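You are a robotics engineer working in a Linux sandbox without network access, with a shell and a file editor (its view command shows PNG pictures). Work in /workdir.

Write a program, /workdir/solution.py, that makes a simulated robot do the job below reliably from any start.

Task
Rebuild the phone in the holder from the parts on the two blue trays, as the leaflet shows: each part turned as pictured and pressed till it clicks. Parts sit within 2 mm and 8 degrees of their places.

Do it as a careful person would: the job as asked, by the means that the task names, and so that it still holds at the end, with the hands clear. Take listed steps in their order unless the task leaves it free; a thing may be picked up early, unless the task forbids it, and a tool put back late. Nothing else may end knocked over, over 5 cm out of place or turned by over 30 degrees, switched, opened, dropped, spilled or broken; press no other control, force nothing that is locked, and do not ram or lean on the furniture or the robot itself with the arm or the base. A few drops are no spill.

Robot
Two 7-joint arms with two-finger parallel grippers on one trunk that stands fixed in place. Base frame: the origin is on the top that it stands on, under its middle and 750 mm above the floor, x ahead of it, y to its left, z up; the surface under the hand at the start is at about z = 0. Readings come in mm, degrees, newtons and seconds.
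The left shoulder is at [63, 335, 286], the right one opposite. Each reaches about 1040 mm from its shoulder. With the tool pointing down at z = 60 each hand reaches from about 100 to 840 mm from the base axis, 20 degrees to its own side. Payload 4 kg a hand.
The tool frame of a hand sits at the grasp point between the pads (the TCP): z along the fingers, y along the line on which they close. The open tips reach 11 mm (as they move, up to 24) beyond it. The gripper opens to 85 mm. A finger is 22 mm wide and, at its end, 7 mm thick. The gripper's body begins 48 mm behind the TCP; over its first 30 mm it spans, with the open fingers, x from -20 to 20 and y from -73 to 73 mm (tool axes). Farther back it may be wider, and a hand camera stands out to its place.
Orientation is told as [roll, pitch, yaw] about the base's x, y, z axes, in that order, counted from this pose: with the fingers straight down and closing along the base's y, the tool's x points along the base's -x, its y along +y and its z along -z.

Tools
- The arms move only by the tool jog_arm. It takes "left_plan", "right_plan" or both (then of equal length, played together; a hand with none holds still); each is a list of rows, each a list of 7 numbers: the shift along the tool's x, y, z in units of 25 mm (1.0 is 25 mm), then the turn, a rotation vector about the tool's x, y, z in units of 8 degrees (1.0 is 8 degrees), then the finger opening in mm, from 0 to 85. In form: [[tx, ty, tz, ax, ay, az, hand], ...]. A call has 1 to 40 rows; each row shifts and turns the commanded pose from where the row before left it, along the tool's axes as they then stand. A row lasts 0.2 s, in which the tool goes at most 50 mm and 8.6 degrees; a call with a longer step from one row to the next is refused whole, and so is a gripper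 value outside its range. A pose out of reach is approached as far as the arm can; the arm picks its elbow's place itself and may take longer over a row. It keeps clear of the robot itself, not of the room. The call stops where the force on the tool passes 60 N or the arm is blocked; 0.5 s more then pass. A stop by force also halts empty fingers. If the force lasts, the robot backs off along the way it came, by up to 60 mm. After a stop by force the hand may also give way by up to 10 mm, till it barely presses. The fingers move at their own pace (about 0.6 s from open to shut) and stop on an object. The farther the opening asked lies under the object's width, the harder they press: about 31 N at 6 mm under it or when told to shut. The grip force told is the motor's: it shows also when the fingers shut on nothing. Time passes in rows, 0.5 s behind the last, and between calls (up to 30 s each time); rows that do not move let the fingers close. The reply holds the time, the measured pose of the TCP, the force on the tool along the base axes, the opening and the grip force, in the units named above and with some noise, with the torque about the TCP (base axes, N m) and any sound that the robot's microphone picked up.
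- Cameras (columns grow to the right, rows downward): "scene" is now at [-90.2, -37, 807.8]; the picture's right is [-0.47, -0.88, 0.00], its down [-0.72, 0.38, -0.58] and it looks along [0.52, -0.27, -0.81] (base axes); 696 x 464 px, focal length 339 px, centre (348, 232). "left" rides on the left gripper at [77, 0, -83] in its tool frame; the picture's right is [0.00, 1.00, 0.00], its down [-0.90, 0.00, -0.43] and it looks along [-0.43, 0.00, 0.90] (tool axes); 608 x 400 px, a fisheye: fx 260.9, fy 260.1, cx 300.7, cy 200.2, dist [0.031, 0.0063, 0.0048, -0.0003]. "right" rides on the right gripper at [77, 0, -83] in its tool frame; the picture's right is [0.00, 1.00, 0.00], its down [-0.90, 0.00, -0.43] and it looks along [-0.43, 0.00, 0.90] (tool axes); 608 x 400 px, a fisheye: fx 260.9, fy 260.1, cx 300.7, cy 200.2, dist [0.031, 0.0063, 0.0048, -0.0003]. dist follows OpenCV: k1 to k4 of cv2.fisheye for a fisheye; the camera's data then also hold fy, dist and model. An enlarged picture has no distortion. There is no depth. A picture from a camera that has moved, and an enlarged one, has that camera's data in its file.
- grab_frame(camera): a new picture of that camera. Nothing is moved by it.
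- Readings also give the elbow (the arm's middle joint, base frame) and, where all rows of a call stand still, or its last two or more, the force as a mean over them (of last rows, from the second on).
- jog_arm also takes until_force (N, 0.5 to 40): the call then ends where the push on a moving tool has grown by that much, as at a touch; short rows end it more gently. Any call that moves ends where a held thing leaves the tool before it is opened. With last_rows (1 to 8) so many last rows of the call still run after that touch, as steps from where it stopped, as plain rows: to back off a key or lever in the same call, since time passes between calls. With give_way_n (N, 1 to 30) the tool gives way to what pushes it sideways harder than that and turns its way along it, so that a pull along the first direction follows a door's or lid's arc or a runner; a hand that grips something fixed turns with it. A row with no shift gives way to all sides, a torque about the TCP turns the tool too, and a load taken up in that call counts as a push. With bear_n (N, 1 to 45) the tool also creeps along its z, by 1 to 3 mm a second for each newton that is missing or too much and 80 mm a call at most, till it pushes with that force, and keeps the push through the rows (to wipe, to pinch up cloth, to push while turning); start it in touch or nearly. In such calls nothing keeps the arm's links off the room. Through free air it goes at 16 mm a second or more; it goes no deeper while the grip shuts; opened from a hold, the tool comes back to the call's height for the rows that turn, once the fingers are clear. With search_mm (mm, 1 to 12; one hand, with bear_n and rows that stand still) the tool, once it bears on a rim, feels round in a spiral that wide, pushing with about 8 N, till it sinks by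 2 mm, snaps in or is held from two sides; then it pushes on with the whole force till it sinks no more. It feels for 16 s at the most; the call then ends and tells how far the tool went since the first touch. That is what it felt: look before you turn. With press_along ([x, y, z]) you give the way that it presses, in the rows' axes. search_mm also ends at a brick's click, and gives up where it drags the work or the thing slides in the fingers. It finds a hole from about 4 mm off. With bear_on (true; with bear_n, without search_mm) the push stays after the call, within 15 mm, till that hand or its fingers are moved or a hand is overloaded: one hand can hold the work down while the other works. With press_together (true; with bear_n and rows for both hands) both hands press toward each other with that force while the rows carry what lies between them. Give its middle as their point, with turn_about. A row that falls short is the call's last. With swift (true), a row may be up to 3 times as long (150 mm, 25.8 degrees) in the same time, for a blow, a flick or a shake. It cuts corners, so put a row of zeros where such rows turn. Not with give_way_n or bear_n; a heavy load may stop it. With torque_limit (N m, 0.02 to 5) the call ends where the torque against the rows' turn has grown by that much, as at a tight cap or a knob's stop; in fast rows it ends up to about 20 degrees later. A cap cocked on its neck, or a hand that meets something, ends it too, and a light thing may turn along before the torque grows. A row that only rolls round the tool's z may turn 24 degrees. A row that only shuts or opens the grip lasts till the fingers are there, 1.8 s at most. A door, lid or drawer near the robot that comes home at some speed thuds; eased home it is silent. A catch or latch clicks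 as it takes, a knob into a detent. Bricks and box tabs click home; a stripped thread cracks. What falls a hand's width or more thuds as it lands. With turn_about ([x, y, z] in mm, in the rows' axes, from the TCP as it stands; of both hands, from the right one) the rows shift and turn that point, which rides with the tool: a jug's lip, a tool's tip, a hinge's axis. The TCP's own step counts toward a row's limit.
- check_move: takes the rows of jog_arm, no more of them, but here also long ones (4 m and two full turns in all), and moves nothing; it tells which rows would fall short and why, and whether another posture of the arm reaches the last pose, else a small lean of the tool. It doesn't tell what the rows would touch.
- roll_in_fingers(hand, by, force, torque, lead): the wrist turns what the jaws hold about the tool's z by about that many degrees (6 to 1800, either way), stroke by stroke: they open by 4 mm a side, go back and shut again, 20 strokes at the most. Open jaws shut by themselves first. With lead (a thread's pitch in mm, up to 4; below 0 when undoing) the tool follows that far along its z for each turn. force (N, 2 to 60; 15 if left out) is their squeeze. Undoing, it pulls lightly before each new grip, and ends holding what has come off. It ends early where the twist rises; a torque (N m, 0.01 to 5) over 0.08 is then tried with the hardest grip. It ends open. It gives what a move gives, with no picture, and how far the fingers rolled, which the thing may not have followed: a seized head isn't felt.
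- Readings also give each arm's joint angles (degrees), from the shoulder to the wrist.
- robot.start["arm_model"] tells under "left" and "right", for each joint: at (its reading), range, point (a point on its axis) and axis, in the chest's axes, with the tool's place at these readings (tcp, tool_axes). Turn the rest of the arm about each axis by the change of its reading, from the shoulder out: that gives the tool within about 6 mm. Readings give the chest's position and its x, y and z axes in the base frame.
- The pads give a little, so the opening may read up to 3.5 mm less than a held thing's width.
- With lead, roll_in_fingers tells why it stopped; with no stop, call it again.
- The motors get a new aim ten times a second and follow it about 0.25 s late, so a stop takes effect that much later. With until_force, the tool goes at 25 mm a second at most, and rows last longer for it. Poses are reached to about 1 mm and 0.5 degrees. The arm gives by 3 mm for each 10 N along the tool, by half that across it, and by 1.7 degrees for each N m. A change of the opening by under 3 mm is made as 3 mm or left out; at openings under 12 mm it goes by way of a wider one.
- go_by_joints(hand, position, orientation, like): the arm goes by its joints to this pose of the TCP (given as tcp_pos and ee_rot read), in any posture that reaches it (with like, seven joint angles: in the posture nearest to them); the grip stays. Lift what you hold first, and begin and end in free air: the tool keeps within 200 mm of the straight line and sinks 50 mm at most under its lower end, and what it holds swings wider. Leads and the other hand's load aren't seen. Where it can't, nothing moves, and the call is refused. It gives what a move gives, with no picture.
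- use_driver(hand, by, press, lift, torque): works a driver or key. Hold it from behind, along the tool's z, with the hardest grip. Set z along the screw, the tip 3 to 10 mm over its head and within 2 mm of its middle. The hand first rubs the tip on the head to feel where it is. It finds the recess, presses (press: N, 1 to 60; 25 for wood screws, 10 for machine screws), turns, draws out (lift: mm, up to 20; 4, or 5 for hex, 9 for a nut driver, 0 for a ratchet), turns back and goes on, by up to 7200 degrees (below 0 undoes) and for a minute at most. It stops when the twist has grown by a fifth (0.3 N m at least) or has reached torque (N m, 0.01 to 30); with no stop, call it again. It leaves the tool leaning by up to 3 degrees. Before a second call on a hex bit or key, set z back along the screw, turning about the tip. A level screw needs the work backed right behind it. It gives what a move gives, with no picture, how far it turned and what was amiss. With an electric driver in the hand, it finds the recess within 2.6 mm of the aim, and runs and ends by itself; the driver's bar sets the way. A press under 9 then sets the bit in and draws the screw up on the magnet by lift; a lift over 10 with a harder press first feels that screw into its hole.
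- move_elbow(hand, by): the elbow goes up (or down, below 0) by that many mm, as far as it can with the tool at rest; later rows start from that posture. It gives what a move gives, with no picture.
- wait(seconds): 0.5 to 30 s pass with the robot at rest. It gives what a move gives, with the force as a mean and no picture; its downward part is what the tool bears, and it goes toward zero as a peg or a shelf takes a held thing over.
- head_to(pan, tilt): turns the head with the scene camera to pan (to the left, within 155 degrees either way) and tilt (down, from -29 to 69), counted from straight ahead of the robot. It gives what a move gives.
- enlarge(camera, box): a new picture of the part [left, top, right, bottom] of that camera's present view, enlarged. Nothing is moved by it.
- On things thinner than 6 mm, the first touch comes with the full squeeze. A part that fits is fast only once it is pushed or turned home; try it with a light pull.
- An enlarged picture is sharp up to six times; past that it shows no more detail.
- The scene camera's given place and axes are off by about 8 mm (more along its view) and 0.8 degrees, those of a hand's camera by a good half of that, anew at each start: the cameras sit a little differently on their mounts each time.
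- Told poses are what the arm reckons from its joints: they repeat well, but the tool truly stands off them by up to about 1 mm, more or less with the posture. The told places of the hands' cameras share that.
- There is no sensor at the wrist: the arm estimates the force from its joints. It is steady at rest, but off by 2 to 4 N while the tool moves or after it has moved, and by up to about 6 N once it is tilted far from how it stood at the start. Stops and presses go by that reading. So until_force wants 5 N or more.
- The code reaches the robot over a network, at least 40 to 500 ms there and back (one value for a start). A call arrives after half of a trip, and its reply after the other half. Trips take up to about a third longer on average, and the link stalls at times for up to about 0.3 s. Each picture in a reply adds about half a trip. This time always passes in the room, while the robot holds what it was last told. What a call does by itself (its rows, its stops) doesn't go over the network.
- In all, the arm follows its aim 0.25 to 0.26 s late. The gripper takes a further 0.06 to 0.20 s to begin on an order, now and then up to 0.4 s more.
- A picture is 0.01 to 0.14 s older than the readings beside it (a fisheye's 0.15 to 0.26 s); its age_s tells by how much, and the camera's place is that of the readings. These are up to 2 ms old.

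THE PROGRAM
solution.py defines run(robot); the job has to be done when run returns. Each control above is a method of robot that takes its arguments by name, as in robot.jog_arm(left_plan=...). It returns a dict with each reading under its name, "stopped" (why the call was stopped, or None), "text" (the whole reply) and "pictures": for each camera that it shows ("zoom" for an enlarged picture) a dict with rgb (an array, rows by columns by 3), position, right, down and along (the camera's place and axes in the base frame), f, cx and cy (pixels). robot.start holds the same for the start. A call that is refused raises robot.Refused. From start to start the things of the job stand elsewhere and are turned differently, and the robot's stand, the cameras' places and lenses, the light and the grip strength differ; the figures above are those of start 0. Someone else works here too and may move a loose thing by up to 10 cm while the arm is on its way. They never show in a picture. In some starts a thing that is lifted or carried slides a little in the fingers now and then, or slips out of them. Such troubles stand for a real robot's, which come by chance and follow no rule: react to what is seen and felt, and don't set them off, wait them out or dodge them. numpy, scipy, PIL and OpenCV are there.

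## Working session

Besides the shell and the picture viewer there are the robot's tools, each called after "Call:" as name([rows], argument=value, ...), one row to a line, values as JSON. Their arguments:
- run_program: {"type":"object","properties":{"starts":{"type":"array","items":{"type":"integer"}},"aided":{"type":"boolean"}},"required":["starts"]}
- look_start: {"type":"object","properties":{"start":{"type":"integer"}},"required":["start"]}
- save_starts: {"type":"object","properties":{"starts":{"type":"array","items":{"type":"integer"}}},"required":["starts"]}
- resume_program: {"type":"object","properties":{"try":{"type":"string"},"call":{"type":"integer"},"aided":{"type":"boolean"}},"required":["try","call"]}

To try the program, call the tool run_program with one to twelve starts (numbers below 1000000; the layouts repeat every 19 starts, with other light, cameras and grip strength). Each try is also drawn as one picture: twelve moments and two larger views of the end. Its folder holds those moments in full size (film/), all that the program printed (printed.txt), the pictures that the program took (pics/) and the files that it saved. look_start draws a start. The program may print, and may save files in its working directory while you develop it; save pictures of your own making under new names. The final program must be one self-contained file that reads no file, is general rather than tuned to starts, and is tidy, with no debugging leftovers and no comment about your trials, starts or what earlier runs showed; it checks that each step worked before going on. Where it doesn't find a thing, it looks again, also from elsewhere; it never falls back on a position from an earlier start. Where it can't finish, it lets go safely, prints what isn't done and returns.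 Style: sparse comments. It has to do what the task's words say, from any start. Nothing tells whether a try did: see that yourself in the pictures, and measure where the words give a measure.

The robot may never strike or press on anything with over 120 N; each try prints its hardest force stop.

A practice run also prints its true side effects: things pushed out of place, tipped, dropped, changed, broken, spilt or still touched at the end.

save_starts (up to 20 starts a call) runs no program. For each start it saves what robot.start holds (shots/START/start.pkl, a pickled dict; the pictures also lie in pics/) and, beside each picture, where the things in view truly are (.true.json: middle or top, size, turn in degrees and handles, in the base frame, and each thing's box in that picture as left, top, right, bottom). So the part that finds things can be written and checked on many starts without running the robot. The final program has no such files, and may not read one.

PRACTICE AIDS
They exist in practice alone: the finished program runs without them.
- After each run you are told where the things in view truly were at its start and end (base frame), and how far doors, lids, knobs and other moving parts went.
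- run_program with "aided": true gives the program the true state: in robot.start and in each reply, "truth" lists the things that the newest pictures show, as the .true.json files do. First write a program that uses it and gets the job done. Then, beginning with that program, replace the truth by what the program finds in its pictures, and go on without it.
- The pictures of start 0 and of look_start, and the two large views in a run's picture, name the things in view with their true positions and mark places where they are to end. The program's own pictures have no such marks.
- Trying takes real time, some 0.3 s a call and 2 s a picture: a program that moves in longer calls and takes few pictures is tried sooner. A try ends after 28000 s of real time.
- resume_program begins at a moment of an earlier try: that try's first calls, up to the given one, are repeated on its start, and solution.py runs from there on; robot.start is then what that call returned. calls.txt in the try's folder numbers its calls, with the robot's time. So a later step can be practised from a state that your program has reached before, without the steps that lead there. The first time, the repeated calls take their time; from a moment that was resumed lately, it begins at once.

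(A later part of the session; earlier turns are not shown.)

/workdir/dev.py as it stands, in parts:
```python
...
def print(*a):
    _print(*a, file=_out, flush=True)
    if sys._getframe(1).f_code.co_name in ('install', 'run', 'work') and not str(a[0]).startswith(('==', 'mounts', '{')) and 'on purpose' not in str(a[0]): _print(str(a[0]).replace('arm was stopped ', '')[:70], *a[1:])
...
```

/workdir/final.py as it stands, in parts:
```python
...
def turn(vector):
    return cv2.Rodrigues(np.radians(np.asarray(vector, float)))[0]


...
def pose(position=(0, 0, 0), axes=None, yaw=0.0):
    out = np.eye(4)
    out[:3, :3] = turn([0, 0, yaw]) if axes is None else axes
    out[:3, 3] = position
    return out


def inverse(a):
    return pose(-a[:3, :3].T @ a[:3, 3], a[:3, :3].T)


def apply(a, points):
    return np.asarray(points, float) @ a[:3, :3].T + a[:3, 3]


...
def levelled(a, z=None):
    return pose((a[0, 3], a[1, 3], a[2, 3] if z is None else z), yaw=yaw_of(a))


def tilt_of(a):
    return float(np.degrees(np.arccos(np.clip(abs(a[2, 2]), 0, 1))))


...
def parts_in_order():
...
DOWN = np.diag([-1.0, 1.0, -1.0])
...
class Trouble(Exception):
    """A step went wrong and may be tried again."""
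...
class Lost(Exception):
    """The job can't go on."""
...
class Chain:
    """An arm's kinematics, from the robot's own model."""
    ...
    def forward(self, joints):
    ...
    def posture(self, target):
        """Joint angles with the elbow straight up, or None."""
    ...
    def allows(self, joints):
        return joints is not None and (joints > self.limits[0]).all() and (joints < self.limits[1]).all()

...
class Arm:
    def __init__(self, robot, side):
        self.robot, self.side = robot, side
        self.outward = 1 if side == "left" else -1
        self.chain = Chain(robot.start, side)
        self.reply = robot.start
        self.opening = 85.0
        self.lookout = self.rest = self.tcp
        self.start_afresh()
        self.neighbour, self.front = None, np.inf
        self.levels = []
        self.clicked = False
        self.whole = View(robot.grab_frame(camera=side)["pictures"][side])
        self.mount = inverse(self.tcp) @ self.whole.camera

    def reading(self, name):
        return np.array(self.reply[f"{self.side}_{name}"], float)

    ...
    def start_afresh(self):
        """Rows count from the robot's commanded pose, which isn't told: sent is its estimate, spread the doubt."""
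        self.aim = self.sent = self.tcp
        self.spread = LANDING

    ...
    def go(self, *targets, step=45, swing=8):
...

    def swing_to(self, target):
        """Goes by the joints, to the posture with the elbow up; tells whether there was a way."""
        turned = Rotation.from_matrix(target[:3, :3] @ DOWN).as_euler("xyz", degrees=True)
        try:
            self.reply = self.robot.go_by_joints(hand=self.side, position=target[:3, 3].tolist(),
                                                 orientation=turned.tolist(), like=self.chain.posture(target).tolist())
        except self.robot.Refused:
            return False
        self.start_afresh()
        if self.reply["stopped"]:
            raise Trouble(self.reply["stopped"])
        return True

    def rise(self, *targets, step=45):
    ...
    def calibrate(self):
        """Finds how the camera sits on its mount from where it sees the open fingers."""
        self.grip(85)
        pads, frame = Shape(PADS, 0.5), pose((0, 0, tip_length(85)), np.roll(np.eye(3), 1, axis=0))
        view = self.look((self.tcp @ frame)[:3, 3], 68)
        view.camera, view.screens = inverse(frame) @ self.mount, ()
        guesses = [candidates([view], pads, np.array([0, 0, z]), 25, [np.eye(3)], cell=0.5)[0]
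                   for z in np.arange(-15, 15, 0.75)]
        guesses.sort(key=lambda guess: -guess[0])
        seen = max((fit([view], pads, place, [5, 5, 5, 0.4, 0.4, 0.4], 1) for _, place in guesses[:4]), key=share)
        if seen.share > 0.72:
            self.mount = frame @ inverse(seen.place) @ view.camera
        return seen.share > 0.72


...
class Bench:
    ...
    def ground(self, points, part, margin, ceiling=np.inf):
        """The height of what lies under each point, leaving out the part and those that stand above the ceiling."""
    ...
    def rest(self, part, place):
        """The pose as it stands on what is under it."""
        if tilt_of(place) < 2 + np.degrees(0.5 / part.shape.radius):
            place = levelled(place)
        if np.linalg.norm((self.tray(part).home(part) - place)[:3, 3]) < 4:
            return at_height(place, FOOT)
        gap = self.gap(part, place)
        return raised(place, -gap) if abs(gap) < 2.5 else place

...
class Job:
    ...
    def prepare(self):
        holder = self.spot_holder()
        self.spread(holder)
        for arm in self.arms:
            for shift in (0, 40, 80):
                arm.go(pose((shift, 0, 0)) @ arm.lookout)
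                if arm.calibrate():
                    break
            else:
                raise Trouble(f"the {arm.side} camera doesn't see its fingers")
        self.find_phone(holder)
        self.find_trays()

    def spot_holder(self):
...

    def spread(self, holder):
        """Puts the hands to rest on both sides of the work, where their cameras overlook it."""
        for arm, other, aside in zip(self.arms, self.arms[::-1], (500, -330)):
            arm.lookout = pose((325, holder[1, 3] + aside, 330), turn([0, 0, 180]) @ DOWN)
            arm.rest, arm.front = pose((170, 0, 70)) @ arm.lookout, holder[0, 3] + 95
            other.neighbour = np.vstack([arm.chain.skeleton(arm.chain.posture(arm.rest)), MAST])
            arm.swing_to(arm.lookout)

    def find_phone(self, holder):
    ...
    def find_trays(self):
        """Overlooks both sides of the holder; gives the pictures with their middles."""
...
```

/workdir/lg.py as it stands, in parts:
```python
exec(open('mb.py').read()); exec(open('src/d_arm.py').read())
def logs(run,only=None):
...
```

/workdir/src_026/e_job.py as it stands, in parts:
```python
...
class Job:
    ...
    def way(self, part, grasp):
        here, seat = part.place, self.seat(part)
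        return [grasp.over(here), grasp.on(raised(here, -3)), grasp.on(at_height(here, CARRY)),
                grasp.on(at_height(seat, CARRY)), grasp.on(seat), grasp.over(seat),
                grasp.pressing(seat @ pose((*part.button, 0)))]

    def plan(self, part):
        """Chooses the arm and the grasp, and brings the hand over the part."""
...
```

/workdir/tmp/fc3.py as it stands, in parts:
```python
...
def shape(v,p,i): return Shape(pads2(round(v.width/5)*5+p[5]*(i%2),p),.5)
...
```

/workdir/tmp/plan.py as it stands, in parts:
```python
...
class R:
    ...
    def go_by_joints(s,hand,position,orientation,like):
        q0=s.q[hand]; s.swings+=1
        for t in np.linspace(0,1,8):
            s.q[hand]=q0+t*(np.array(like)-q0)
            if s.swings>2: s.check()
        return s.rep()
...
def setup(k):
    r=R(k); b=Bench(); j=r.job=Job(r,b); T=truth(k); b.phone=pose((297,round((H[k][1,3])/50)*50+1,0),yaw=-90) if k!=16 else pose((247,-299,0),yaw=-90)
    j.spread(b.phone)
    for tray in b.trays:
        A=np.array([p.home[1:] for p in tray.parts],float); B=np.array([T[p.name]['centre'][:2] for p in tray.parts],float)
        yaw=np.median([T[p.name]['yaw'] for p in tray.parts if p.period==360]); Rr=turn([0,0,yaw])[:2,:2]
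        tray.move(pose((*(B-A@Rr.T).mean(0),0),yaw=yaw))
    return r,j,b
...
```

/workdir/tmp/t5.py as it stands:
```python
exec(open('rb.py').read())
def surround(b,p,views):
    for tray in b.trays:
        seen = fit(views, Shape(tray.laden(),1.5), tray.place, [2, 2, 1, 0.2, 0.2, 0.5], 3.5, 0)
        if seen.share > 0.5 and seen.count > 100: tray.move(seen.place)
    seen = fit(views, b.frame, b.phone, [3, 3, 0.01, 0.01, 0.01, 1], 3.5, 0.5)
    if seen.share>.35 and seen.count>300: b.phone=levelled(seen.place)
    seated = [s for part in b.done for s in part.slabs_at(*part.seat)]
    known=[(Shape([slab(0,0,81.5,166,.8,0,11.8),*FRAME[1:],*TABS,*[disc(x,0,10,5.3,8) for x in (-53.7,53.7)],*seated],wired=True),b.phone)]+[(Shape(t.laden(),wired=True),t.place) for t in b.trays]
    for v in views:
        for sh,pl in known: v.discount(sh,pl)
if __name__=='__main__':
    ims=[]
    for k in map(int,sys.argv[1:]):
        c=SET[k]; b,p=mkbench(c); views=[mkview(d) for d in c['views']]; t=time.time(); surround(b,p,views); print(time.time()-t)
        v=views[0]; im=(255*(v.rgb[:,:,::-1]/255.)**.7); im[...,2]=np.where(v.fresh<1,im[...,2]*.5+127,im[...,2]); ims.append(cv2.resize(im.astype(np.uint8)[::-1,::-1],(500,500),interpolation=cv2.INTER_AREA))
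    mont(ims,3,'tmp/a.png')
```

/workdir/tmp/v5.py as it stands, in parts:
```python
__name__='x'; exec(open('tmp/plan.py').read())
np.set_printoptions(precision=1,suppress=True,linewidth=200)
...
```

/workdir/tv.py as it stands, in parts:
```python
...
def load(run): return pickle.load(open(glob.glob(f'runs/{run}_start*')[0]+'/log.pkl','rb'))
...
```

```bash
cd /workdir; cat tmp/t6.py; cat tmp/t7.py; cat rb.py; cat mkset2.py | head -40
```

```text
__name__='x'; exec(open('tmp/t5.py').read())
cv2.setNumThreads(1)
def one(k,sure=9):
    c=SET[k]; b,p=mkbench(c); views=[mkview(d) for d in c['views']]; surround(b,p,views); out=[]; t=time.time()
    for i,a in enumerate(p.aspects):
        p.aspect=a
        for q,pl in recognise(views,a,c['spot'],40):
            s=Sighting(pl,q,0)
            gap=[b.room(apply(s.place,a.sole),p,m) for m in (-1.5,0,1.5)]
            out.append(dict(i=i,place=s.place,q=s.share,g=min(gap,key=abs),other=b.is_other(p,s.place),mid=apply(s.place,[0,0,a.top/2])))
        if out[0]['q']>sure: break
    return out,time.time()-t
if sys.argv[0].endswith('t6.py'):
  part=int(sys.argv[1]); sel=eval(sys.argv[2]); res={}
  for k in sel[part::2]:
    res[k]=one(k,float(sys.argv[3]) if len(sys.argv)>3 else 9); pickle.dump(res,open(f'tmp/r6_{part}.pkl','wb'))
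import pickle,numpy as np,sys
exec(open('src/a_geom.py').read())
SET=pickle.load(open('tmp/set.pkl','rb')); R={}
for i in (0,1): R.update(pickle.load(open(f'tmp/r6_{i}.pkl','rb')))
for k in sorted(R):
    c=SET[k]; out,t=R[k]; tr=c['truth']
    for o in out: o['ok']=np.linalg.norm(o['mid'][:2]-tr[:2])<4.5
    f=lambda o:f"{'UDSS'[o['i']]}{'*' if o['ok'] else ''} {o['q']:.2f} t{tilt_of(o['place']):.0f} g{o['g']:.0f}{'o' if o['other'] else ''}"
    good=[max(g,key=lambda o:o['q']) for i in range(4) if (g:=[o for o in out if o['ok'] and o['i']==i])]
    bad=sorted([o for o in out if not o['ok'] and abs(o['g'])<4],key=lambda o:-o['q'])[:1]
    if len(sys.argv)>1 and eval(sys.argv[1]): continue
    print(k,c['name'][:8],int(tr[4]) if c['present'] else '-',f'{t:.0f}s',' | '.join(map(f,good+bad)))
exec(open('lg.py').read().split("if __name__")[0]); exec(open('src/e_job.py').read())
import time
SET=pickle.load(open('tmp/set.pkl','rb'))
def mkview(d):
    t=d['camera']; v=View(dict(rgb=cv2.imdecode(d['jpg'],1),position=t[:3,3],right=t[:3,0],down=t[:3,1],along=t[:3,2],f=d['focal'][0],cx=d['centre'][0]+.5,cy=d['centre'][1]+.5))
    v.screens=[(Shape(fingers(d['width']),30),d['tcp']@pose((0,0,tip_length(d['width'])))@pose(axes=DOWN),.8)]; return v
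def mkbench(c):
    gone=False; b=Bench(); b.phone=pose(c['phone'][:3],yaw=c['phone'][3]); t=c['trays']
    for k,tray in enumerate(b.trays): tray.move(pose(t[5*k:5*k+3],yaw=t[5*k+3]))
    for q in list(b.todo):
        if q.name==c['name']: p=q; break
        if q.name in c['lost']: b.todo.remove(q); q.place=pose((0,0,0)); gone=True
        elif not gone: q.place=b.seat(q); b.tick_off()
    p.place=pose((0,0,0)); return b,p
def crop(v,point,r,out):
    c=v.project(np.array(point,float)); r=r*v.scale(np.array(point,float)); k=out/2/r; M=np.array([[k,0,out/2-k*c[0]],[0,k,out/2-k*c[1]]])
    return np.ascontiguousarray((255*(cv2.warpAffine(v.rgb[:,:,::-1],M,(out,out),flags=cv2.INTER_CUBIC)/255.)**.7).astype(np.uint8)[::-1,::-1])
import sys,glob,re,pickle,numpy as np,os
out=pickle.load(open('tmp/set.pkl','rb'))
num=lambda s:[float(x) for x in re.findall(r'-?\d+\.?\d*',s)]
# hand labels: view -> (x, y, z, yaw, tilt) or None if absent
run='036_start9'
LAB={7:(333,31,2,-75,180),10:(424,19,2,-51,180),30:None,32:None,36:None,42:(322,72,3,-86,180),65:(330,-35,19,-80,5),67:(330,-35,19,-80,5),71:(330,-35,19,-80,5),73:(330,-35,19,-80,5),
 77:(237,36,7,-80,1),79:(237,36,7,-80,1),81:(237,36,7,-80,1),85:(237,36,7,-80,1),87:(237,36,7,-80,1),89:(237,36,7,-80,1),91:(237,36,7,-80,1),95:(227,8,7,110,180),118:(208,32,7,0,180),120:(208,32,7,0,180),
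 124:(286,-1,8,-93,161),127:(288,-1,7,-97,160),130:(296,0,9,-93,180),132:(296,0,9,-93,180),135:(296,0,9,-93,180),137:(296,0,9,-93,180),143:(296,0,9,-93,180),145:(296,0,9,-93,180),148:(296,0,9,-93,180),164:(245,-208,15,-105,14),173:(224,-243,10,-94,39),181:(227,-29,20,-120,19),187:(197,-3,5,-100,12)}
d=glob.glob(f'runs/{run}*')[0]; L=pickle.load(open(d+'/log.pkl','rb')); V=L['views']; lines=open(d+'/log.txt').read().split('\n')
out=[c for c in out if c['run']!=run]
m=[l for l in lines if l.startswith('mounts')][0]; ph=num(m.split('phone')[1].split('trays')[0]); tr=num(m.split('trays')[1]); lost=[]
for l in lines:
    if l.startswith('== '): name=l[3:]
    if l.startswith(('LOST','STOP')): lost.append(name)
    if l.startswith('  INSPECT'):
        i=int(re.search(r' v(\d+)',l).group(1))
        if i in LAB:
            out.append(dict(run=run,name=name,i=i,spot=np.r_[num(l.split(']')[0]),10],truth=list(LAB[i] or (0,0,0,0,0)),present=LAB[i] is not None,views=V[i:i+2],phone=ph,trays=tr,lost=list(lost))); print(len(out)-1,name,i,end='; ')
pickle.dump(out,open('tmp/set.pkl','wb'))
```

```bash
cd /workdir; python - <<'E'
import pickle
L=pickle.load(open('runs/045_start149/log.pkl','rb'))
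seen=set(); out=[]
for i,v in enumerate(L['views']):
    if v['tag'].endswith(' take') and v['tag'] not in seen: seen.add(v['tag']); out.append(f'{i}p')
print(' '.join(out))
open('tmp/idx','w').write(' '.join(out))
E
python lg.py 045_start149 5 $(cat tmp/idx)
```

```text
6p 11p 16p 21p 26p 31p 36p 41p 46p 51p 56p 61p 66p 71p
```

View /workdir/tmp/a.png

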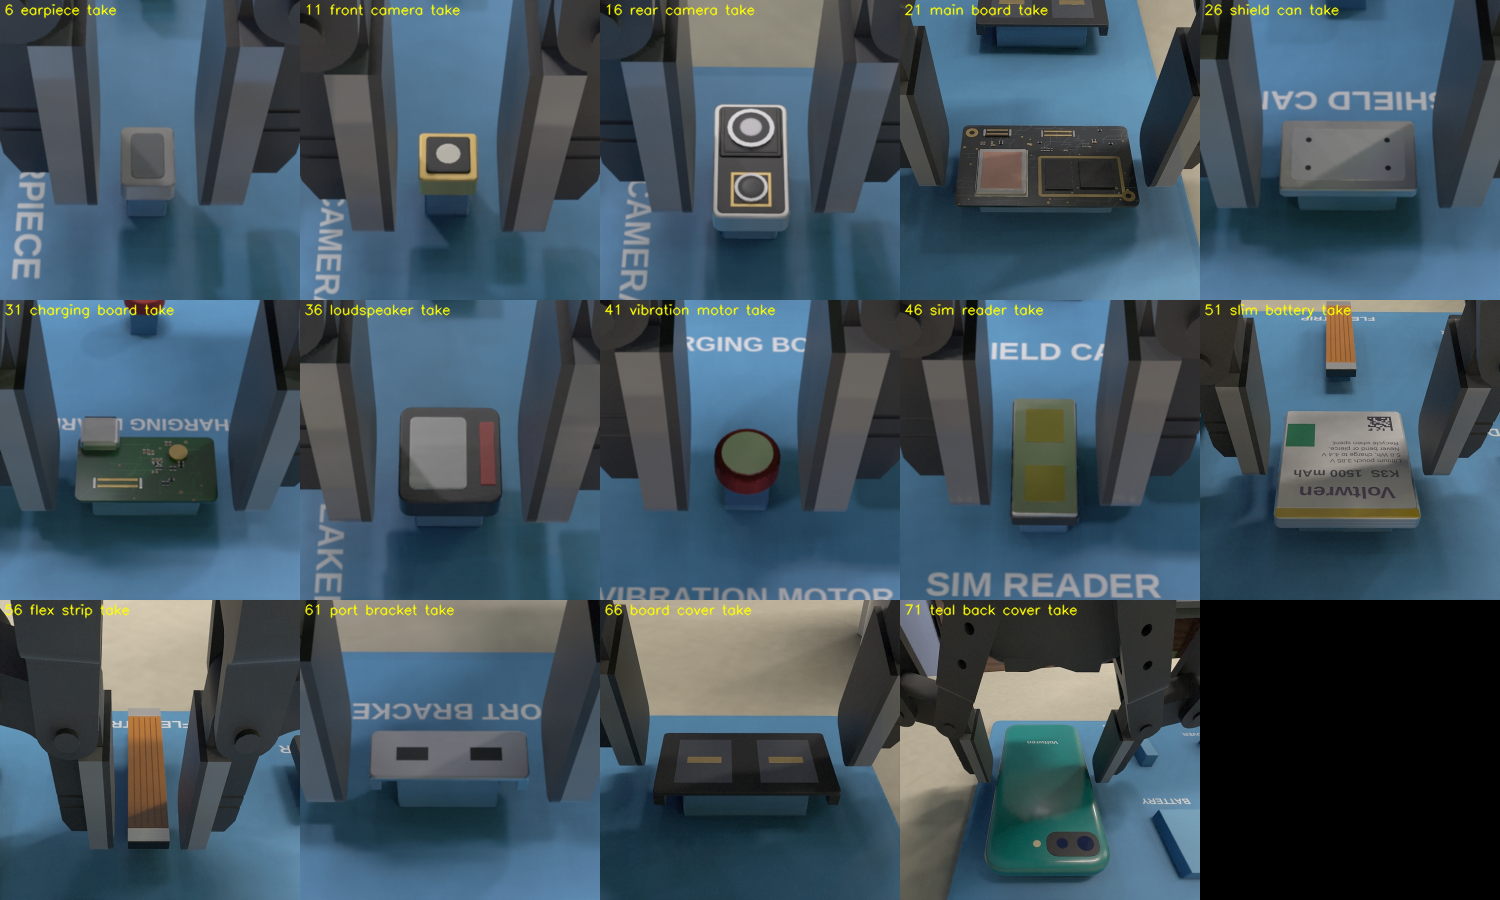

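Call:
save_starts(starts=[900,901,902,903,904,905,906,907,908,909,910,911,912,913,914,915,916,917,918,919])

```text
shots/900: start.pkl, pics/000_scene.true.json, pics/000_right.true.json, pics/000_left.true.json
shots/901: start.pkl, pics/000_scene.true.json, pics/000_right.true.json, pics/000_left.true.json
shots/902: start.pkl, pics/000_scene.true.json, pics/000_right.true.json, pics/000_left.true.json
shots/903: start.pkl, pics/000_scene.true.json, pics/000_right.true.json, pics/000_left.true.json
shots/904: start.pkl, pics/000_scene.true.json, pics/000_right.true.json, pics/000_left.true.json
shots/905: start.pkl, pics/000_scene.true.json, pics/000_right.true.json, pics/000_left.true.json
shots/906: start.pkl, pics/000_scene.true.json, pics/000_right.true.json, pics/000_left.true.json
shots/907: start.pkl, pics/000_scene.true.json, pics/000_right.true.json, pics/000_left.true.json
shots/908: start.pkl, pics/000_scene.true.json, pics/000_right.true.json, pics/000_left.true.json
shots/909: start.pkl, pics/000_scene.true.json, pics/000_right.true.json, pics/000_left.true.json
shots/910: start.pkl, pics/000_scene.true.json, pics/000_right.true.json, pics/000_left.true.json
shots/911: start.pkl, pics/000_scene.true.json, pics/000_right.true.json, pics/000_left.true.json
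shots/912: start.pkl, pics/000_scene.true.json, pics/000_right.true.json, pics/000_left.true.json
shots/913: start.pkl, pics/000_scene.true.json, pics/000_right.true.json, pics/000_left.true.json
shots/914: start.pkl, pics/000_scene.true.json, pics/000_right.true.json, pics/000_left.true.json
shots/915: start.pkl, pics/000_scene.true.json, pics/000_right.true.json, pics/000_left.true.json
shots/916: start.pkl, pics/000_scene.true.json, pics/000_right.true.json, pics/000_left.true.json
shots/917: start.pkl, pics/000_scene.true.json, pics/000_right.true.json, pics/000_left.true.json
shots/918: start.pkl, pics/000_scene.true.json, pics/000_right.true.json, pics/000_left.true.json
shots/919: start.pkl, pics/000_scene.true.json, pics/000_right.true.json, pics/000_left.true.json
```

Call:
save_starts(starts=[920,921,922,923,924,925,926,927,928,929,930,931,932,933,934,935,936,937,938,939])

```text
shots/920: start.pkl, pics/000_scene.true.json, pics/000_right.true.json, pics/000_left.true.json
shots/921: start.pkl, pics/000_scene.true.json, pics/000_right.true.json, pics/000_left.true.json
shots/922: start.pkl, pics/000_scene.true.json, pics/000_right.true.json, pics/000_left.true.json
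shots/923: start.pkl, pics/000_scene.true.json, pics/000_right.true.json, pics/000_left.true.json
shots/924: start.pkl, pics/000_scene.true.json, pics/000_right.true.json, pics/000_left.true.json
shots/925: start.pkl, pics/000_scene.true.json, pics/000_right.true.json, pics/000_left.true.json
shots/926: start.pkl, pics/000_scene.true.json, pics/000_right.true.json, pics/000_left.true.json
shots/927: start.pkl, pics/000_scene.true.json, pics/000_right.true.json, pics/000_left.true.json
shots/928: start.pkl, pics/000_scene.true.json, pics/000_right.true.json, pics/000_left.true.json
shots/929: start.pkl, pics/000_scene.true.json, pics/000_right.true.json, pics/000_left.true.json
shots/930: start.pkl, pics/000_scene.true.json, pics/000_right.true.json, pics/000_left.true.json
shots/931: start.pkl, pics/000_scene.true.json, pics/000_right.true.json, pics/000_left.true.json
shots/932: start.pkl, pics/000_scene.true.json, pics/000_right.true.json, pics/000_left.true.json
shots/933: start.pkl, pics/000_scene.true.json, pics/000_right.true.json, pics/000_left.true.json
shots/934: start.pkl, pics/000_scene.true.json, pics/000_right.true.json, pics/000_left.true.json
shots/935: start.pkl, pics/000_scene.true.json, pics/000_right.true.json, pics/000_left.true.json
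shots/936: start.pkl, pics/000_scene.true.json, pics/000_right.true.json, pics/000_left.true.json
shots/937: start.pkl, pics/000_scene.true.json, pics/000_right.true.json, pics/000_left.true.json
shots/938: start.pkl, pics/000_scene.true.json, pics/000_right.true.json, pics/000_left.true.json
shots/939: start.pkl, pics/000_scene.true.json, pics/000_right.true.json, pics/000_left.true.json
```

Call:
save_starts(starts=[940,941,942,943,944,945,946,947,948,949,950,951,952,953,954,955,956,957,958,959])

```text
shots/940: start.pkl, pics/000_scene.true.json, pics/000_right.true.json, pics/000_left.true.json
shots/941: start.pkl, pics/000_scene.true.json, pics/000_right.true.json, pics/000_left.true.json
shots/942: start.pkl, pics/000_scene.true.json, pics/000_right.true.json, pics/000_left.true.json
shots/943: start.pkl, pics/000_scene.true.json, pics/000_right.true.json, pics/000_left.true.json
shots/944: start.pkl, pics/000_scene.true.json, pics/000_right.true.json, pics/000_left.true.json
shots/945: start.pkl, pics/000_scene.true.json, pics/000_right.true.json, pics/000_left.true.json
shots/946: start.pkl, pics/000_scene.true.json, pics/000_right.true.json, pics/000_left.true.json
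shots/947: start.pkl, pics/000_scene.true.json, pics/000_right.true.json, pics/000_left.true.json
shots/948: start.pkl, pics/000_scene.true.json, pics/000_right.true.json, pics/000_left.true.json
shots/949: start.pkl, pics/000_scene.true.json, pics/000_right.true.json, pics/000_left.true.json
shots/950: start.pkl, pics/000_scene.true.json, pics/000_right.true.json, pics/000_left.true.json
shots/951: start.pkl, pics/000_scene.true.json, pics/000_right.true.json, pics/000_left.true.json
shots/952: start.pkl, pics/000_scene.true.json, pics/000_right.true.json, pics/000_left.true.json
shots/953: start.pkl, pics/000_scene.true.json, pics/000_right.true.json, pics/000_left.true.json
shots/954: start.pkl, pics/000_scene.true.json, pics/000_right.true.json, pics/000_left.true.json
shots/955: start.pkl, pics/000_scene.true.json, pics/000_right.true.json, pics/000_left.true.json
shots/956: start.pkl, pics/000_scene.true.json, pics/000_right.true.json, pics/000_left.true.json
shots/957: start.pkl, pics/000_scene.true.json, pics/000_right.true.json, pics/000_left.true.json
shots/958: start.pkl, pics/000_scene.true.json, pics/000_right.true.json, pics/000_left.true.json
shots/959: start.pkl, pics/000_scene.true.json, pics/000_right.true.json, pics/000_left.true.json
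```

```bash
cd /workdir; cat > tmp/w2.py <<'E'
import pickle, sys, os, numpy as np
sys.path.insert(0,'/workdir')
from final import *
np.set_printoptions(precision=0, suppress=True, linewidth=220)
H=pickle.load(open('tmp/holders.pkl','rb'))
def holder(k):
    k%=19; return (297,round(H[k][1,3]/50)*50) if k!=16 else (247,-299)
S=sorted(map(int,os.listdir('shots')),key=lambda s:(holder(s)[1],s%19))
for s in S:
    st = pickle.load(open(f'/workdir/shots/{s}/start.pkl','rb')); hx,hy=holder(s); row=f'{s:4d} L{s%19:2d} hy{hy:5d}'
    for side,aside in (('right',-330),('left',500)):
        c = Chain(st,side); look = pose((325,hy+aside,330), turn([0,0,180])@DOWN)
        q1 = c.posture(look); q0=np.array(st[side+'_joint angles'])
        P=[c.forward(q0+t*(q1-q0)) for t in np.linspace(0,1,21)]
        ey=np.array([p[1][3][1] for p in P]); T=np.array([p[0][:3,3] for p in P])
        if side=='right': row+=f' {q0[:4]} tcp{T[0]} wall {ey[0]-hy+545:4.0f}->{ey.min()-hy+545:4.0f} zmin {T[:,2].min():.0f} xmax {T[:,0].max():.0f}'
        else: row+=f' | {q0[:3]} tcp{T[0]} zmin {T[:,2].min():.0f} xmax {T[:,0].max():.0f}'
    print(row)
E
python tmp/w2.py
```

```text
 931 L 0 hy -350 [-33.  24.  11.  84.] tcp[ 421. -631.  267.] wall  468-> 458 zmin 267 xmax 421 | [43. 24. -7.] tcp[375. -18. 258.] zmin 258 xmax 375
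 950 L 0 hy -350 [ 1. 16. 40. 81.] tcp[ 431. -527.  356.] wall  560-> 459 zmin 330 xmax 431 | [43. 24. -7.] tcp[376. -18. 264.] zmin 264 xmax 376
   0 L 0 hy -350 [-0. 20. 40. 81.] tcp[ 456. -531.  330.] wall  558-> 459 zmin 324 xmax 456 | [ 32.  42. -10.] tcp[543. -11. 325.] zmin 325 xmax 543
 912 L 0 hy -350 [-28.  24.  14.  86.] tcp[ 430. -618.  255.] wall  477-> 459 zmin 255 xmax 430 | [42. 49.  4.] tcp[536. -86. 267.] zmin 267 xmax 536
   3 L 3 hy -350 [-25.  24.  16.  88.] tcp[ 432. -601.  247.] wall  488-> 459 zmin 247 xmax 432 | [47. 37.  4.] tcp[453. -77. 356.] zmin 330 xmax 453
 915 L 3 hy -350 [-11.  22.  30.  82.] tcp[ 454. -566.  302.] wall  527-> 459 zmin 302 xmax 454 | [50. 26. -0.] tcp[372. -54. 284.] zmin 284 xmax 372
 953 L 3 hy -350 [-20.  26.  22.  83.] tcp[ 461. -595.  260.] wall  497-> 459 zmin 260 xmax 461 | [32. 42. -8.] tcp[543. -11. 340.] zmin 330 xmax 543
 934 L 3 hy -350 [ 3. 15. 36. 98.] tcp[ 415. -496.  274.] wall  564-> 459 zmin 274 xmax 415 | [52. 23.  6.] tcp[375. -31. 336.] zmin 330 xmax 375
 935 L 4 hy -350 [-32.  22.  12.  82.] tcp[ 416. -627.  289.] wall  475-> 459 zmin 289 xmax 416 | [48. 26. -3.] tcp[374. -42. 263.] zmin 263 xmax 374
 954 L 4 hy -350 [25. 19. 59. 99.] tcp[ 430. -457.  275.] wall  616-> 459 zmin 275 xmax 430 | [39. 45.  4.] tcp[542. -45. 289.] zmin 289 xmax 542
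 916 L 4 hy -350 [-55.  26.  26.  84.] tcp[ 213. -780.  258.] wall  410-> 410 zmin 258 xmax 325 | [ 34.  45. -11.] tcp[542. -36. 311.] zmin 311 xmax 542
   4 L 4 hy -350 [-22.  24.  21.  82.] tcp[ 443. -604.  283.] wall  495-> 459 zmin 283 xmax 443 | [49. 24. -0.] tcp[374. -41. 347.] zmin 330 xmax 374
 922 L10 hy -350 [ 1.  8. 33. 98.] tcp[ 383. -497.  311.] wall  560-> 459 zmin 311 xmax 383 | [46. 25. -3.] tcp[376. -26. 252.] zmin 252 xmax 376
 903 L10 hy -350 [-27.  24.  16.  85.] tcp[ 429. -619.  263.] wall  481-> 459 zmin 263 xmax 429 | [53. 23.  7.] tcp[374. -29. 346.] zmin 330 xmax 374
 941 L10 hy -350 [-33.   6.  44.  96.] tcp[ 170. -662.  341.] wall  534-> 459 zmin 330 xmax 325 | [45. 26. -7.] tcp[375. -34. 265.] zmin 265 xmax 375
  10 L10 hy -350 [-32.  23.  13.  83.] tcp[ 416. -631.  283.] wall  475-> 459 zmin 283 xmax 416 | [ 36.  49. -16.] tcp[538. -69. 310.] zmin 310 xmax 538
 945 L14 hy -350 [-33.   6.  44.  98.] tcp[ 170. -662.  325.] wall  531-> 460 zmin 325 xmax 325 | [33. 44. -9.] tcp[542. -30. 294.] zmin 294 xmax 542
 926 L14 hy -350 [-25.  22.  23.  76.] tcp[ 420. -627.  331.] wall  492-> 459 zmin 328 xmax 420 | [ 28.  41. -16.] tcp[543.  -1. 292.] zmin 292 xmax 543
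  14 L14 hy -350 [-30.  23.  14.  84.] tcp[ 419. -625.  279.] wall  478-> 459 zmin 279 xmax 419 | [38. 44.  1.] tcp[543. -38. 282.] zmin 282 xmax 543
 907 L14 hy -350 [-15.   5.  21.  95.] tcp[ 350. -520.  346.] wall  550-> 459 zmin 330 xmax 351 | [35. 42. -2.] tcp[543. -20. 301.] zmin 301 xmax 543
 908 L15 hy -350 [-6. 12. 33. 87.] tcp[ 394. -536.  349.] wall  550-> 459 zmin 330 xmax 394 | [39. 46.  4.] tcp[541. -50. 332.] zmin 330 xmax 541
 946 L15 hy -350 [18. 11. 50. 90.] tcp[ 408. -475.  352.] wall  584-> 459 zmin 330 xmax 408 | [33. 43. -9.] tcp[543. -23. 300.] zmin 300 xmax 543
 927 L15 hy -350 [-21.  25.  21.  83.] tcp[ 450. -602.  269.] wall  495-> 459 zmin 269 xmax 450 | [43. 24. -7.] tcp[376. -17. 264.] zmin 264 xmax 376
  15 L15 hy -350 [-16.  16.  25.  88.] tcp[ 408. -568.  307.] wall  526-> 459 zmin 307 xmax 408 | [54. 26.  6.] tcp[372. -56. 340.] zmin 330 xmax 373
 909 L16 hy -299 [-44.   8.  33. 104.] tcp[ 167. -663.  283.] wall  468-> 443 zmin 283 xmax 325 | [ 41.  30. -17.] tcp[373. -57. 247.] zmin 247 xmax 380
 928 L16 hy -299 [-56.   5.  18.  94.] tcp[ 172. -662.  349.] wall  479-> 443 zmin 330 xmax 325 | [ 40.  29. -17.] tcp[373. -52. 251.] zmin 251 xmax 379
 947 L16 hy -299 [-30.  20.  14.  83.] tcp[ 410. -614.  303.] wall  437-> 435 zmin 303 xmax 410 | [47. 37.  4.] tcp[453. -76. 357.] zmin 330 xmax 453
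  16 L16 hy -299 [-32.  23.  12.  85.] tcp[ 417. -626.  266.] wall  422-> 422 zmin 266 xmax 417 | [48. 27. -3.] tcp[373. -45. 259.] zmin 259 xmax 378
 949 L18 hy -100 [ 41.  27.  82. 101.] tcp[ 427. -430.  272.] wall  435-> 306 zmin 260 xmax 427 | [ 19.  36. -24.] tcp[540.  62. 344.] zmin 330 xmax 540
 911 L18 hy -100 [38. 25. 65. 93.] tcp[ 477. -371.  283.] wall  421-> 306 zmin 279 xmax 477 | [ 13.  36. -30.] tcp[538.  80. 311.] zmin 311 xmax 538
 930 L18 hy -100 [25. 17. 57. 94.] tcp[ 435. -453.  306.] wall  360-> 307 zmin 303 xmax 435 | [ 18.  33. -20.] tcp[537.  85. 352.] zmin 330 xmax 537
  18 L18 hy -100 [114. -38.  75.  96.] tcp[ 412. -355.  339.] wall   88->  86 zmin 329 xmax 412 | [ 21.  38. -22.] tcp[542.  38. 308.] zmin 308 xmax 542
 937 L 6 hy  -50 [-14.  17. -48.  88.] tcp[ 422. -183.  331.] wall  229-> 229 zmin 325 xmax 422 | [  8.  22. -29.] tcp[442. 125. 269.] zmin 269 xmax 447
 918 L 6 hy  -50 [-32.  33. -71.  87.] tcp[ 481. -253.  295.] wall  138-> 138 zmin 285 xmax 481 | [ -4.  21. -43.] tcp[436. 146. 304.] zmin 304 xmax 439
   6 L 6 hy  -50 [-32.  33. -70.  88.] tcp[ 480. -255.  287.] wall  137-> 137 zmin 280 xmax 480 | [  8.  24. -32.] tcp[446. 110. 259.] zmin 259 xmax 453
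 956 L 6 hy  -50 [-27.  27. -54.  92.] tcp[ 477. -261.  259.] wall  173-> 173 zmin 259 xmax 477 | [ -1.  17. -36.] tcp[433. 156. 355.] zmin 330 xmax 435
 938 L 7 hy  -50 [-36.  24. -56.  98.] tcp[ 453. -300.  254.] wall  162-> 162 zmin 254 xmax 453 | [  8.  21. -31.] tcp[445. 116. 306.] zmin 306 xmax 450
 957 L 7 hy  -50 [-42.  40. -85.  93.] tcp[ 464. -284.  275.] wall   80->  80 zmin 258 xmax 464 | [ -1.  17. -36.] tcp[433. 154. 339.] zmin 330 xmax 435
 900 L 7 hy  -50 [-45.  33. -84.  87.] tcp[ 456. -296.  332.] wall   99->  99 zmin 300 xmax 456 | [ 12.  23. -26.] tcp[447. 109. 269.] zmin 269 xmax 454
 919 L 7 hy  -50 [-46.  33. -85.  87.] tcp[ 452. -301.  335.] wall   96->  96 zmin 301 xmax 452 | [ 11.  22. -28.] tcp[447. 106. 319.] zmin 319 xmax 454
   7 L 7 hy  -50 [29. 30. 59. 79.] tcp[ 528. -380.  308.] wall  360-> 259 zmin 306 xmax 528 | [  6.  23. -34.] tcp[445. 116. 280.] zmin 280 xmax 451
 959 L 9 hy  -50 [30. 30. 57. 90.] tcp[ 513. -377.  252.] wall  366-> 259 zmin 252 xmax 513 | [ 21.  22. -17.] tcp[452.  81. 329.] zmin 329 xmax 462
 940 L 9 hy  -50 [ 32.  18.  51. 100.] tcp[ 449. -371.  262.] wall  329-> 259 zmin 262 xmax 449 | [ 18.  35. -22.] tcp[539.  69. 333.] zmin 330 xmax 540
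   9 L 9 hy  -50 [-40.  39. -83.  92.] tcp[ 467. -279.  283.] wall   89->  89 zmin 265 xmax 467 | [ 18.  24. -22.] tcp[452.  83. 301.] zmin 301 xmax 461
 142 L 9 hy  -50 [126. -37.  88.  97.] tcp[ 447. -310.  293.] wall   71->  56 zmin 293 xmax 447 | [ 18.  35. -22.] tcp[538.  73. 332.] zmin 330 xmax 539
 104 L 9 hy  -50 [-128.  -45.  -74.   94.] tcp[ 433. -327.  313.] wall  510-> 267 zmin 313 xmax 433 | [ 21.  38. -22.] tcp[542.  45. 301.] zmin 301 xmax 544
 921 L 9 hy  -50 [32. 28. 60. 81.] tcp[ 517. -370.  312.] wall  363-> 259 zmin 308 xmax 517 | [  2.  24. -41.] tcp[447. 110. 318.] zmin 317 xmax 452
 902 L 9 hy  -50 [21. 31. 52. 87.] tcp[ 524. -423.  248.] wall  335-> 258 zmin 248 xmax 524 | [  6.  28. -47.] tcp[454.  74. 346.] zmin 330 xmax 463
 123 L 9 hy  -50 [31. 29. 57. 82.] tcp[ 529. -360.  295.] wall  366-> 259 zmin 294 xmax 529 | [ 14.  22. -24.] tcp[449. 101. 317.] zmin 317 xmax 456
 942 L11 hy  -50 [-27.  27. -54.  92.] tcp[ 477. -260.  267.] wall  174-> 174 zmin 267 xmax 477 | [ -3.  19. -38.] tcp[433. 157. 297.] zmin 297 xmax 435
  11 L11 hy  -50 [-21.  32. -56.  88.] tcp[ 497. -222.  251.] wall  179-> 179 zmin 251 xmax 497 | [-20.  30. -54.] tcp[496. 223. 283.] zmin 283 xmax 496
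 904 L11 hy  -50 [-25.  33. -62.  87.] tcp[ 494. -228.  269.] wall  163-> 163 zmin 268 xmax 494 | [  2.  21. -38.] tcp[441. 128. 327.] zmin 325 xmax 445
 923 L11 hy  -50 [-35.  32. -75.  82.] tcp[ 475. -264.  335.] wall  133-> 133 zmin 311 xmax 475 | [ -1.  18. -36.] tcp[434. 152. 317.] zmin 317 xmax 437
 925 L13 hy  -50 [-42.  31. -67.  89.] tcp[ 483. -326.  285.] wall  117-> 117 zmin 279 xmax 483 | [  7.  23. -33.] tcp[446. 113. 295.] zmin 295 xmax 451
  13 L13 hy  -50 [35. 28. 63. 90.] tcp[ 497. -376.  274.] wall  374-> 259 zmin 273 xmax 497 | [ 27.  13. -16.] tcp[368.  78. 321.] zmin 321 xmax 405
 906 L13 hy  -50 [39. 30. 65. 88.] tcp[ 507. -345.  280.] wall  391-> 259 zmin 277 xmax 507 | [ 12.  23. -29.] tcp[450.  96. 308.] zmin 308 xmax 457
 944 L13 hy  -50 [-128.  -46.  -76.   98.] tcp[ 429. -334.  286.] wall  512-> 267 zmin 286 xmax 429 | [ 17.  23. -22.] tcp[451.  89. 311.] zmin 311 xmax 459
  17 L17 hy  -50 [-26.  28. -60.  83.] tcp[ 487. -242.  310.] wall  173-> 173 zmin 304 xmax 487 | [-14.  31. -52.] tcp[508. 194. 287.] zmin 287 xmax 508
 948 L17 hy  -50 [-42.  34. -83.  87.] tcp[ 462. -288.  325.] wall  102-> 102 zmin 296 xmax 462 | [-16.  31. -50.] tcp[501. 209. 256.] zmin 256 xmax 501
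 910 L17 hy  -50 [-39.  36. -81.  88.] tcp[ 470. -273.  302.] wall  103-> 103 zmin 281 xmax 470 | [ -8.  14. -38.] tcp[419. 190. 324.] zmin 323 xmax 420
 929 L17 hy  -50 [-15.  15. -47.  88.] tcp[ 419. -191.  342.] wall  231-> 231 zmin 330 xmax 419 | [ -2.  19. -37.] tcp[432. 157. 281.] zmin 281 xmax 435
 924 L12 hy    0 [  0.  23. -38.  92.] tcp[ 440. -134.  262.] wall  210-> 209 zmin 262 xmax 440 | [-23.  24. -52.] tcp[483. 248. 337.] zmin 325 xmax 483
 905 L12 hy    0 [-28.  32. -66.  85.] tcp[ 489. -238.  294.] wall  106-> 106 zmin 289 xmax 489 | [-38.  33. -71.] tcp[465. 282. 253.] zmin 248 xmax 465
 943 L12 hy    0 [-22.  20. -60.  90.] tcp[ 420. -187.  322.] wall  156-> 156 zmin 313 xmax 420 | [-35.  18. -68.] tcp[403. 222. 320.] zmin 306 xmax 406
  12 L12 hy    0 [-27.  32. -67.  81.] tcp[ 490. -235.  319.] wall  108-> 108 zmin 307 xmax 490 | [ -5.  19. -42.] tcp[432. 159. 306.] zmin 305 xmax 440
 952 L 2 hy   50 [42. 16. -1. 80.] tcp[374. -36. 345.] wall  239-> 153 zmin 330 xmax 380 | [128. -36.  75.] tcp[387. 249. 324.] zmin 324 xmax 387
 914 L 2 hy   50 [ 22.  22. -16.  72.] tcp[453. -78. 346.] wall  220-> 153 zmin 330 xmax 453 | [26. 26. 64.] tcp[487. 439. 316.] zmin 304 xmax 487
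   2 L 2 hy   50 [ 30.  13. -13.  83.] tcp[370. -70. 354.] wall  207-> 153 zmin 330 xmax 373 | [-47.  38. -86.] tcp[451. 304. 290.] zmin 264 xmax 451
 933 L 2 hy   50 [35. 15. -9. 86.] tcp[372. -52. 324.] wall  224-> 153 zmin 324 xmax 376 | [116. -44.  70.] tcp[411. 357. 334.] zmin 330 xmax 411
 936 L 5 hy   50 [43. 16.  1. 79.] tcp[374. -42. 356.] wall  238-> 153 zmin 330 xmax 380 | [11. 15. 30.] tcp[467. 413. 341.] zmin 330 xmax 467
   5 L 5 hy   50 [ 31.  29. -10.  79.] tcp[459. -31. 249.] wall  264-> 153 zmin 249 xmax 459 | [34. 30. 60.] tcp[516. 356. 261.] zmin 261 xmax 516
 917 L 5 hy   50 [44. 18. -1. 76.] tcp[376. -18. 354.] wall  251-> 153 zmin 330 xmax 384 | [-46.  30. -75.] tcp[449. 308. 284.] zmin 271 xmax 449
 955 L 5 hy   50 [ 23.  12. -19.  85.] tcp[367. -84. 353.] wall  194-> 153 zmin 330 xmax 369 | [22. 24. 39.] tcp[510. 366. 273.] zmin 273 xmax 510
 958 L 8 hy   50 [  2.  20. -38.  81.] tcp[ 441. -129.  333.] wall  162-> 153 zmin 330 xmax 441 | [-42.  28. -85.] tcp[397. 234. 292.] zmin 272 xmax 401
 901 L 8 hy   50 [ 11.  23. -31.  81.] tcp[450. -96. 305.] wall  189-> 153 zmin 305 xmax 450 | [22. 23. 38.] tcp[518. 354. 306.] zmin 306 xmax 518
   8 L 8 hy   50 [  5.  22. -34.  83.] tcp[ 444. -117.  310.] wall  173-> 153 zmin 310 xmax 444 | [-41.  31. -72.] tcp[459. 290. 278.] zmin 268 xmax 459
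 939 L 8 hy   50 [  5.  23. -35.  86.] tcp[ 446. -114.  284.] wall  174-> 153 zmin 284 xmax 446 | [32. 24. 61.] tcp[494. 386. 337.] zmin 319 xmax 494
 920 L 8 hy   50 [35. 15. -9. 81.] tcp[373. -48. 348.] wall  224-> 153 zmin 330 xmax 378 | [ -5.   9. -24.] tcp[399. 230. 297.] zmin 297 xmax 411
 932 L 1 hy  100 [50. 22.  4. 73.] tcp[376.  17. 342.] wall  232-> 102 zmin 329 xmax 381 | [ 7. 17. 38.] tcp[436. 478. 273.] zmin 273 xmax 436
 913 L 1 hy  100 [48. 25. -0. 83.] tcp[376.  25. 264.] wall  241-> 102 zmin 264 xmax 382 | [-16.  26.  26.] tcp[468. 589. 267.] zmin 267 xmax 468
 951 L 1 hy  100 [43. 21. -2. 89.] tcp[375. -17. 264.] wall  212-> 102 zmin 264 xmax 377 | [-136.  -45.  -79.] tcp[439. 380. 283.] zmin 283 xmax 439
   1 L 1 hy  100 [40. 18. -5. 85.] tcp[375. -30. 308.] wall  193-> 101 zmin 308 xmax 376 | [-4. 20. 34.] tcp[429. 533. 251.] zmin 251 xmax 429
```

```bash
cd /workdir; cat res.py; for d in runs/04[245]_* runs/039_*; do grep -m1 -o "v[0-9]* locate" $d/log.txt; done | sort | uniq -c; awk '$2>540 && $2<556' runs/045_start143/calls.txt;  awk '$2>885 && $2<900' runs/045_start143/calls.txt
```

```text
DONE, AT_SEAT = 10, True
def _work(self):
    b = self.bench
    for arm in self.arms:
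        if arm.aim[2, 3] < 150: arm.rise(at_height(arm.aim, 70), arm.chain.staging(arm.aim))
    for _ in range(DONE): b.todo[0].place = pose((0, 0, 900)); b.tick_off()
    self.prepare()
    if AT_SEAT: b.todo[0].place = b.seat(b.todo[0])
    while b.todo:
        for arm in self.arms: arm.clicked = False
        self.install(b.todo[0]); b.tick_off()
Job.work = _work
_afresh = Arm.__init__
def _init(self, robot, side):
    _afresh(self, robot, side); self.opening = max(self.width, 16)
Arm.__init__ = _init
     29 v5 locate
282 541.1 s jog_arm
283 543.0 s jog_arm
284 544.3 s jog_arm
285 549.2 s jog_arm
286 550.6 s jog_arm
287 552.1 s jog_arm
288 553.4 s jog_arm
289 555.9 s jog_arm
345 887.4 s jog_arm
346 889.1 s jog_arm
347 891.7 s jog_arm
348 893.2 s jog_arm
349 895.2 s jog_arm
350 896.4 s jog_arm
351 898.5 s jog_arm
352 898.8 s enlarge
```

```bash
cd /workdir; rm -rf src_045; cp -r src src_045; python - <<'E'
def sub(path, old, new):
    s=open(path).read(); assert s.count(old)==1, (path, old, s.count(old)); open(path,'w').write(s.replace(old,new))
sub('src/d_arm.py','''    def swing_to(self, target):
        """Goes by the joints, to the posture with the elbow up; tells whether there was a way."""
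        turned = Rotation.from_matrix(target[:3, :3] @ DOWN).as_euler("xyz", degrees=True)
        try:
            self.reply = self.robot.go_by_joints(hand=self.side, position=target[:3, 3].tolist(),
                                                 orientation=turned.tolist(), like=self.chain.posture(target).tolist())
        except self.robot.Refused:
            return False
        self.start_afresh()
        if self.reply["stopped"]:
            raise Trouble(self.reply["stopped"])
        return True
''','''    def assume(self, joints):
        """Goes by the joints to this posture; tells whether there was a way."""
        target = self.chain.forward(joints)[0]
        turned = Rotation.from_matrix(target[:3, :3] @ DOWN).as_euler("xyz", degrees=True)
        try:
            self.reply = self.robot.go_by_joints(hand=self.side, position=target[:3, 3].tolist(),
                                                 orientation=turned.tolist(), like=joints.tolist())
        except self.robot.Refused:
            return False
        self.start_afresh()
        if self.reply["stopped"]:
            raise Trouble(self.reply["stopped"])
        return True

    def swing_to(self, target):
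        """A shoulder that is turned backward first draws the elbow in, lest it sweep along the wall."""
        joints, posture = self.reading("joint angles"), self.chain.posture(target)
        if abs(joints[0]) > 90 and joints[1] < -15:
            self.assume(joints * [1, 0.3, 1, 1, 1, 1, 1])
        return posture is not None and self.assume(posture)
''')
sub('src/d_arm.py','''        if seen.share > 0.72:
            self.mount = frame @ inverse(seen.place) @ view.camera
        return seen.share > 0.72
''','''        if seen.share < 0.72:
            raise Trouble(f"the {self.side} camera doesn't see its fingers")
        self.mount, self.calibrated = frame @ inverse(seen.place) @ view.camera, True
''')
sub('src/d_arm.py','''        self.clicked = False
        self.whole =''','''        self.clicked = self.calibrated = False
        self.whole =''')
sub('src/e_job.py','''        holder = self.spot_holder()
        self.spread(holder)
        for arm in self.arms:
            for shift in (0, 40, 80):
                arm.go(pose((shift, 0, 0)) @ arm.lookout)
                if arm.calibrate():
                    break
            else:
                raise Trouble(f"the {arm.side} camera doesn't see its fingers")
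        self.find_phone(holder)
        self.find_trays()
''','''        for ahead in (325, 365, 295, 400):
            try:
                holder = self.spot_holder()
                self.spread(holder, ahead)
                for arm in self.arms:
                    arm.go(arm.lookout)
                    if not arm.calibrated:
                        arm.calibrate()
                self.find_phone(holder)
                self.find_trays()
                return
            except Trouble as trouble:
                print(f"{trouble}; looking again from elsewhere")
        raise Lost("the phone and its trays weren't found")
''')
sub('src/e_job.py','''    def spread(self, holder):
        """Puts the hands to rest on both sides of the work, where their cameras overlook it."""
        for arm, other, aside in zip(self.arms, self.arms[::-1], (500, -330)):
            arm.lookout = pose((325, holder[1, 3] + aside, 330), turn([0, 0, 180]) @ DOWN)
            arm.rest, arm.front = pose((170, 0, 70)) @ arm.lookout, holder[0, 3] + 95
''','''    def spread(self, holder, ahead):
        """Puts the hands on both sides of the work, where their cameras overlook it."""
        for arm, other, aside in zip(self.arms, self.arms[::-1], (500, -330)):
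            y, axes = np.clip(holder[1, 3], -450, 250) + aside, turn([0, 0, 180]) @ DOWN
            arm.lookout, arm.rest = pose((ahead, y, 330), axes), pose((495, y, 400), axes)
            arm.front = holder[0, 3] + 95
''')
sub('src/e_job.py','''        """The pose as it stands on what is under it."""
        if tilt_of(place) < 2 + np.degrees(0.5 / part.shape.radius):
            place = levelled(place)
''','''        """The pose as it stands on what is under it. A bare underside shows its tilt badly."""
        even = np.ptp(self.ground(apply(place, part.sole), part, 2)) < 0.5
        flat = part.swing and even and part.aspects[0].top < part.aspects[0].rim + 2
        if tilt_of(place) < (20 if flat else 2 + np.degrees(0.5 / part.shape.radius)):
            place = levelled(place)
''')
sub('tmp/plan.py','j.spread(b.phone)','j.spread(b.phone,325)')
E
./build.sh dev.py; awk 'length>120' src/*.py; python - <<'E'
import pickle,sys; sys.path.insert(0,'/workdir')
from final import *
st=pickle.load(open('shots/142/start.pkl','rb'))
for side,aside in (('left',500),('right',-330)):
    c=Chain(st,side)
    for hy in (-450,-350,100,250):
        print(side,hy,[None if (q:=c.posture(pose((x,hy+aside,z),turn([0,0,180])@DOWN))) is None else bool(c.allows(q)) for x,z in ((325,330),(365,330),(295,330),(400,330),(495,400))])
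for p in parts_in_order(): print(p.name, round(p.aspects[0].top-p.aspects[0].rim,2), end='; ')
E
timeout 500 python tmp/plan.py 9 16 1
```

```text
left -450 [True, True, True, True, True]
left -350 [True, True, True, True, True]
left 100 [True, True, True, True, True]
left 250 [True, True, True, True, None]
right -450 [True, True, True, True, None]
right -350 [True, True, True, True, True]
right 100 [True, True, True, True, True]
right 250 [True, True, True, True, True]
earpiece 0.0; front camera 0.75; rear camera 1.8; main board 1.3; shield can 0.1; charging board 3.1; loudspeaker 0.2; vibration motor 0.2; sim reader 0.15; slim battery 0.0; flex strip 0.05; port bracket 0.05; board cover 0.15; teal back cover 0.45; 9 [297. -49.] r0 r0 r0 r90 r90 r90 r0 r-90* r-90 r-90/2>r0 l90* l90 l90 r90/-15>r0 gap 122 mast 114 wall 170 t 7
16 [ 247. -299.] r0>r2 l0 l0 r90/-6>l0 l90 l90>l-2 l0/6>l9 l-90* l-90 r90/-15*>l0 r90/-9>l0 l90 r90/-18>l0 r90/-12>l0 gap 95 mast 122 wall 134 t 12
1 [297. 101.] r180 r180 l180 l-90* l90* l90 l180 r90 r90 r90 l90* r90 r90 l90 gap 103 mast 116 wall 100 t 6
```

```bash
cd /workdir; sed -i 's/np.clip(holder\[1, 3\], -450, 250)/np.clip(holder[1, 3], -400, 200)/' src/e_job.py; sed -i 's/^DONE, AT_SEAT = .*/DONE, AT_SEAT = 8, True/' res.py; ./build.sh dev.py res.py; python - <<'E'
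import pickle,sys; sys.path.insert(0,'/workdir')
from final import *
st=pickle.load(open('shots/142/start.pkl','rb'))
for side,aside in (('left',500),('right',-330)):
    c=Chain(st,side)
    for hy in (-400,200):
        print(side,hy,[None if (q:=c.posture(pose((x,hy+aside,z),turn([0,0,180])@DOWN))) is None else bool(c.allows(q)) for x,z in ((325,330),(365,330),(295,330),(400,330),(495,400))])
E
```

```text
left -400 [True, True, True, True, True]
left 200 [True, True, True, True, False]
right -400 [True, True, True, True, False]
right 200 [True, True, True, True, True]
```

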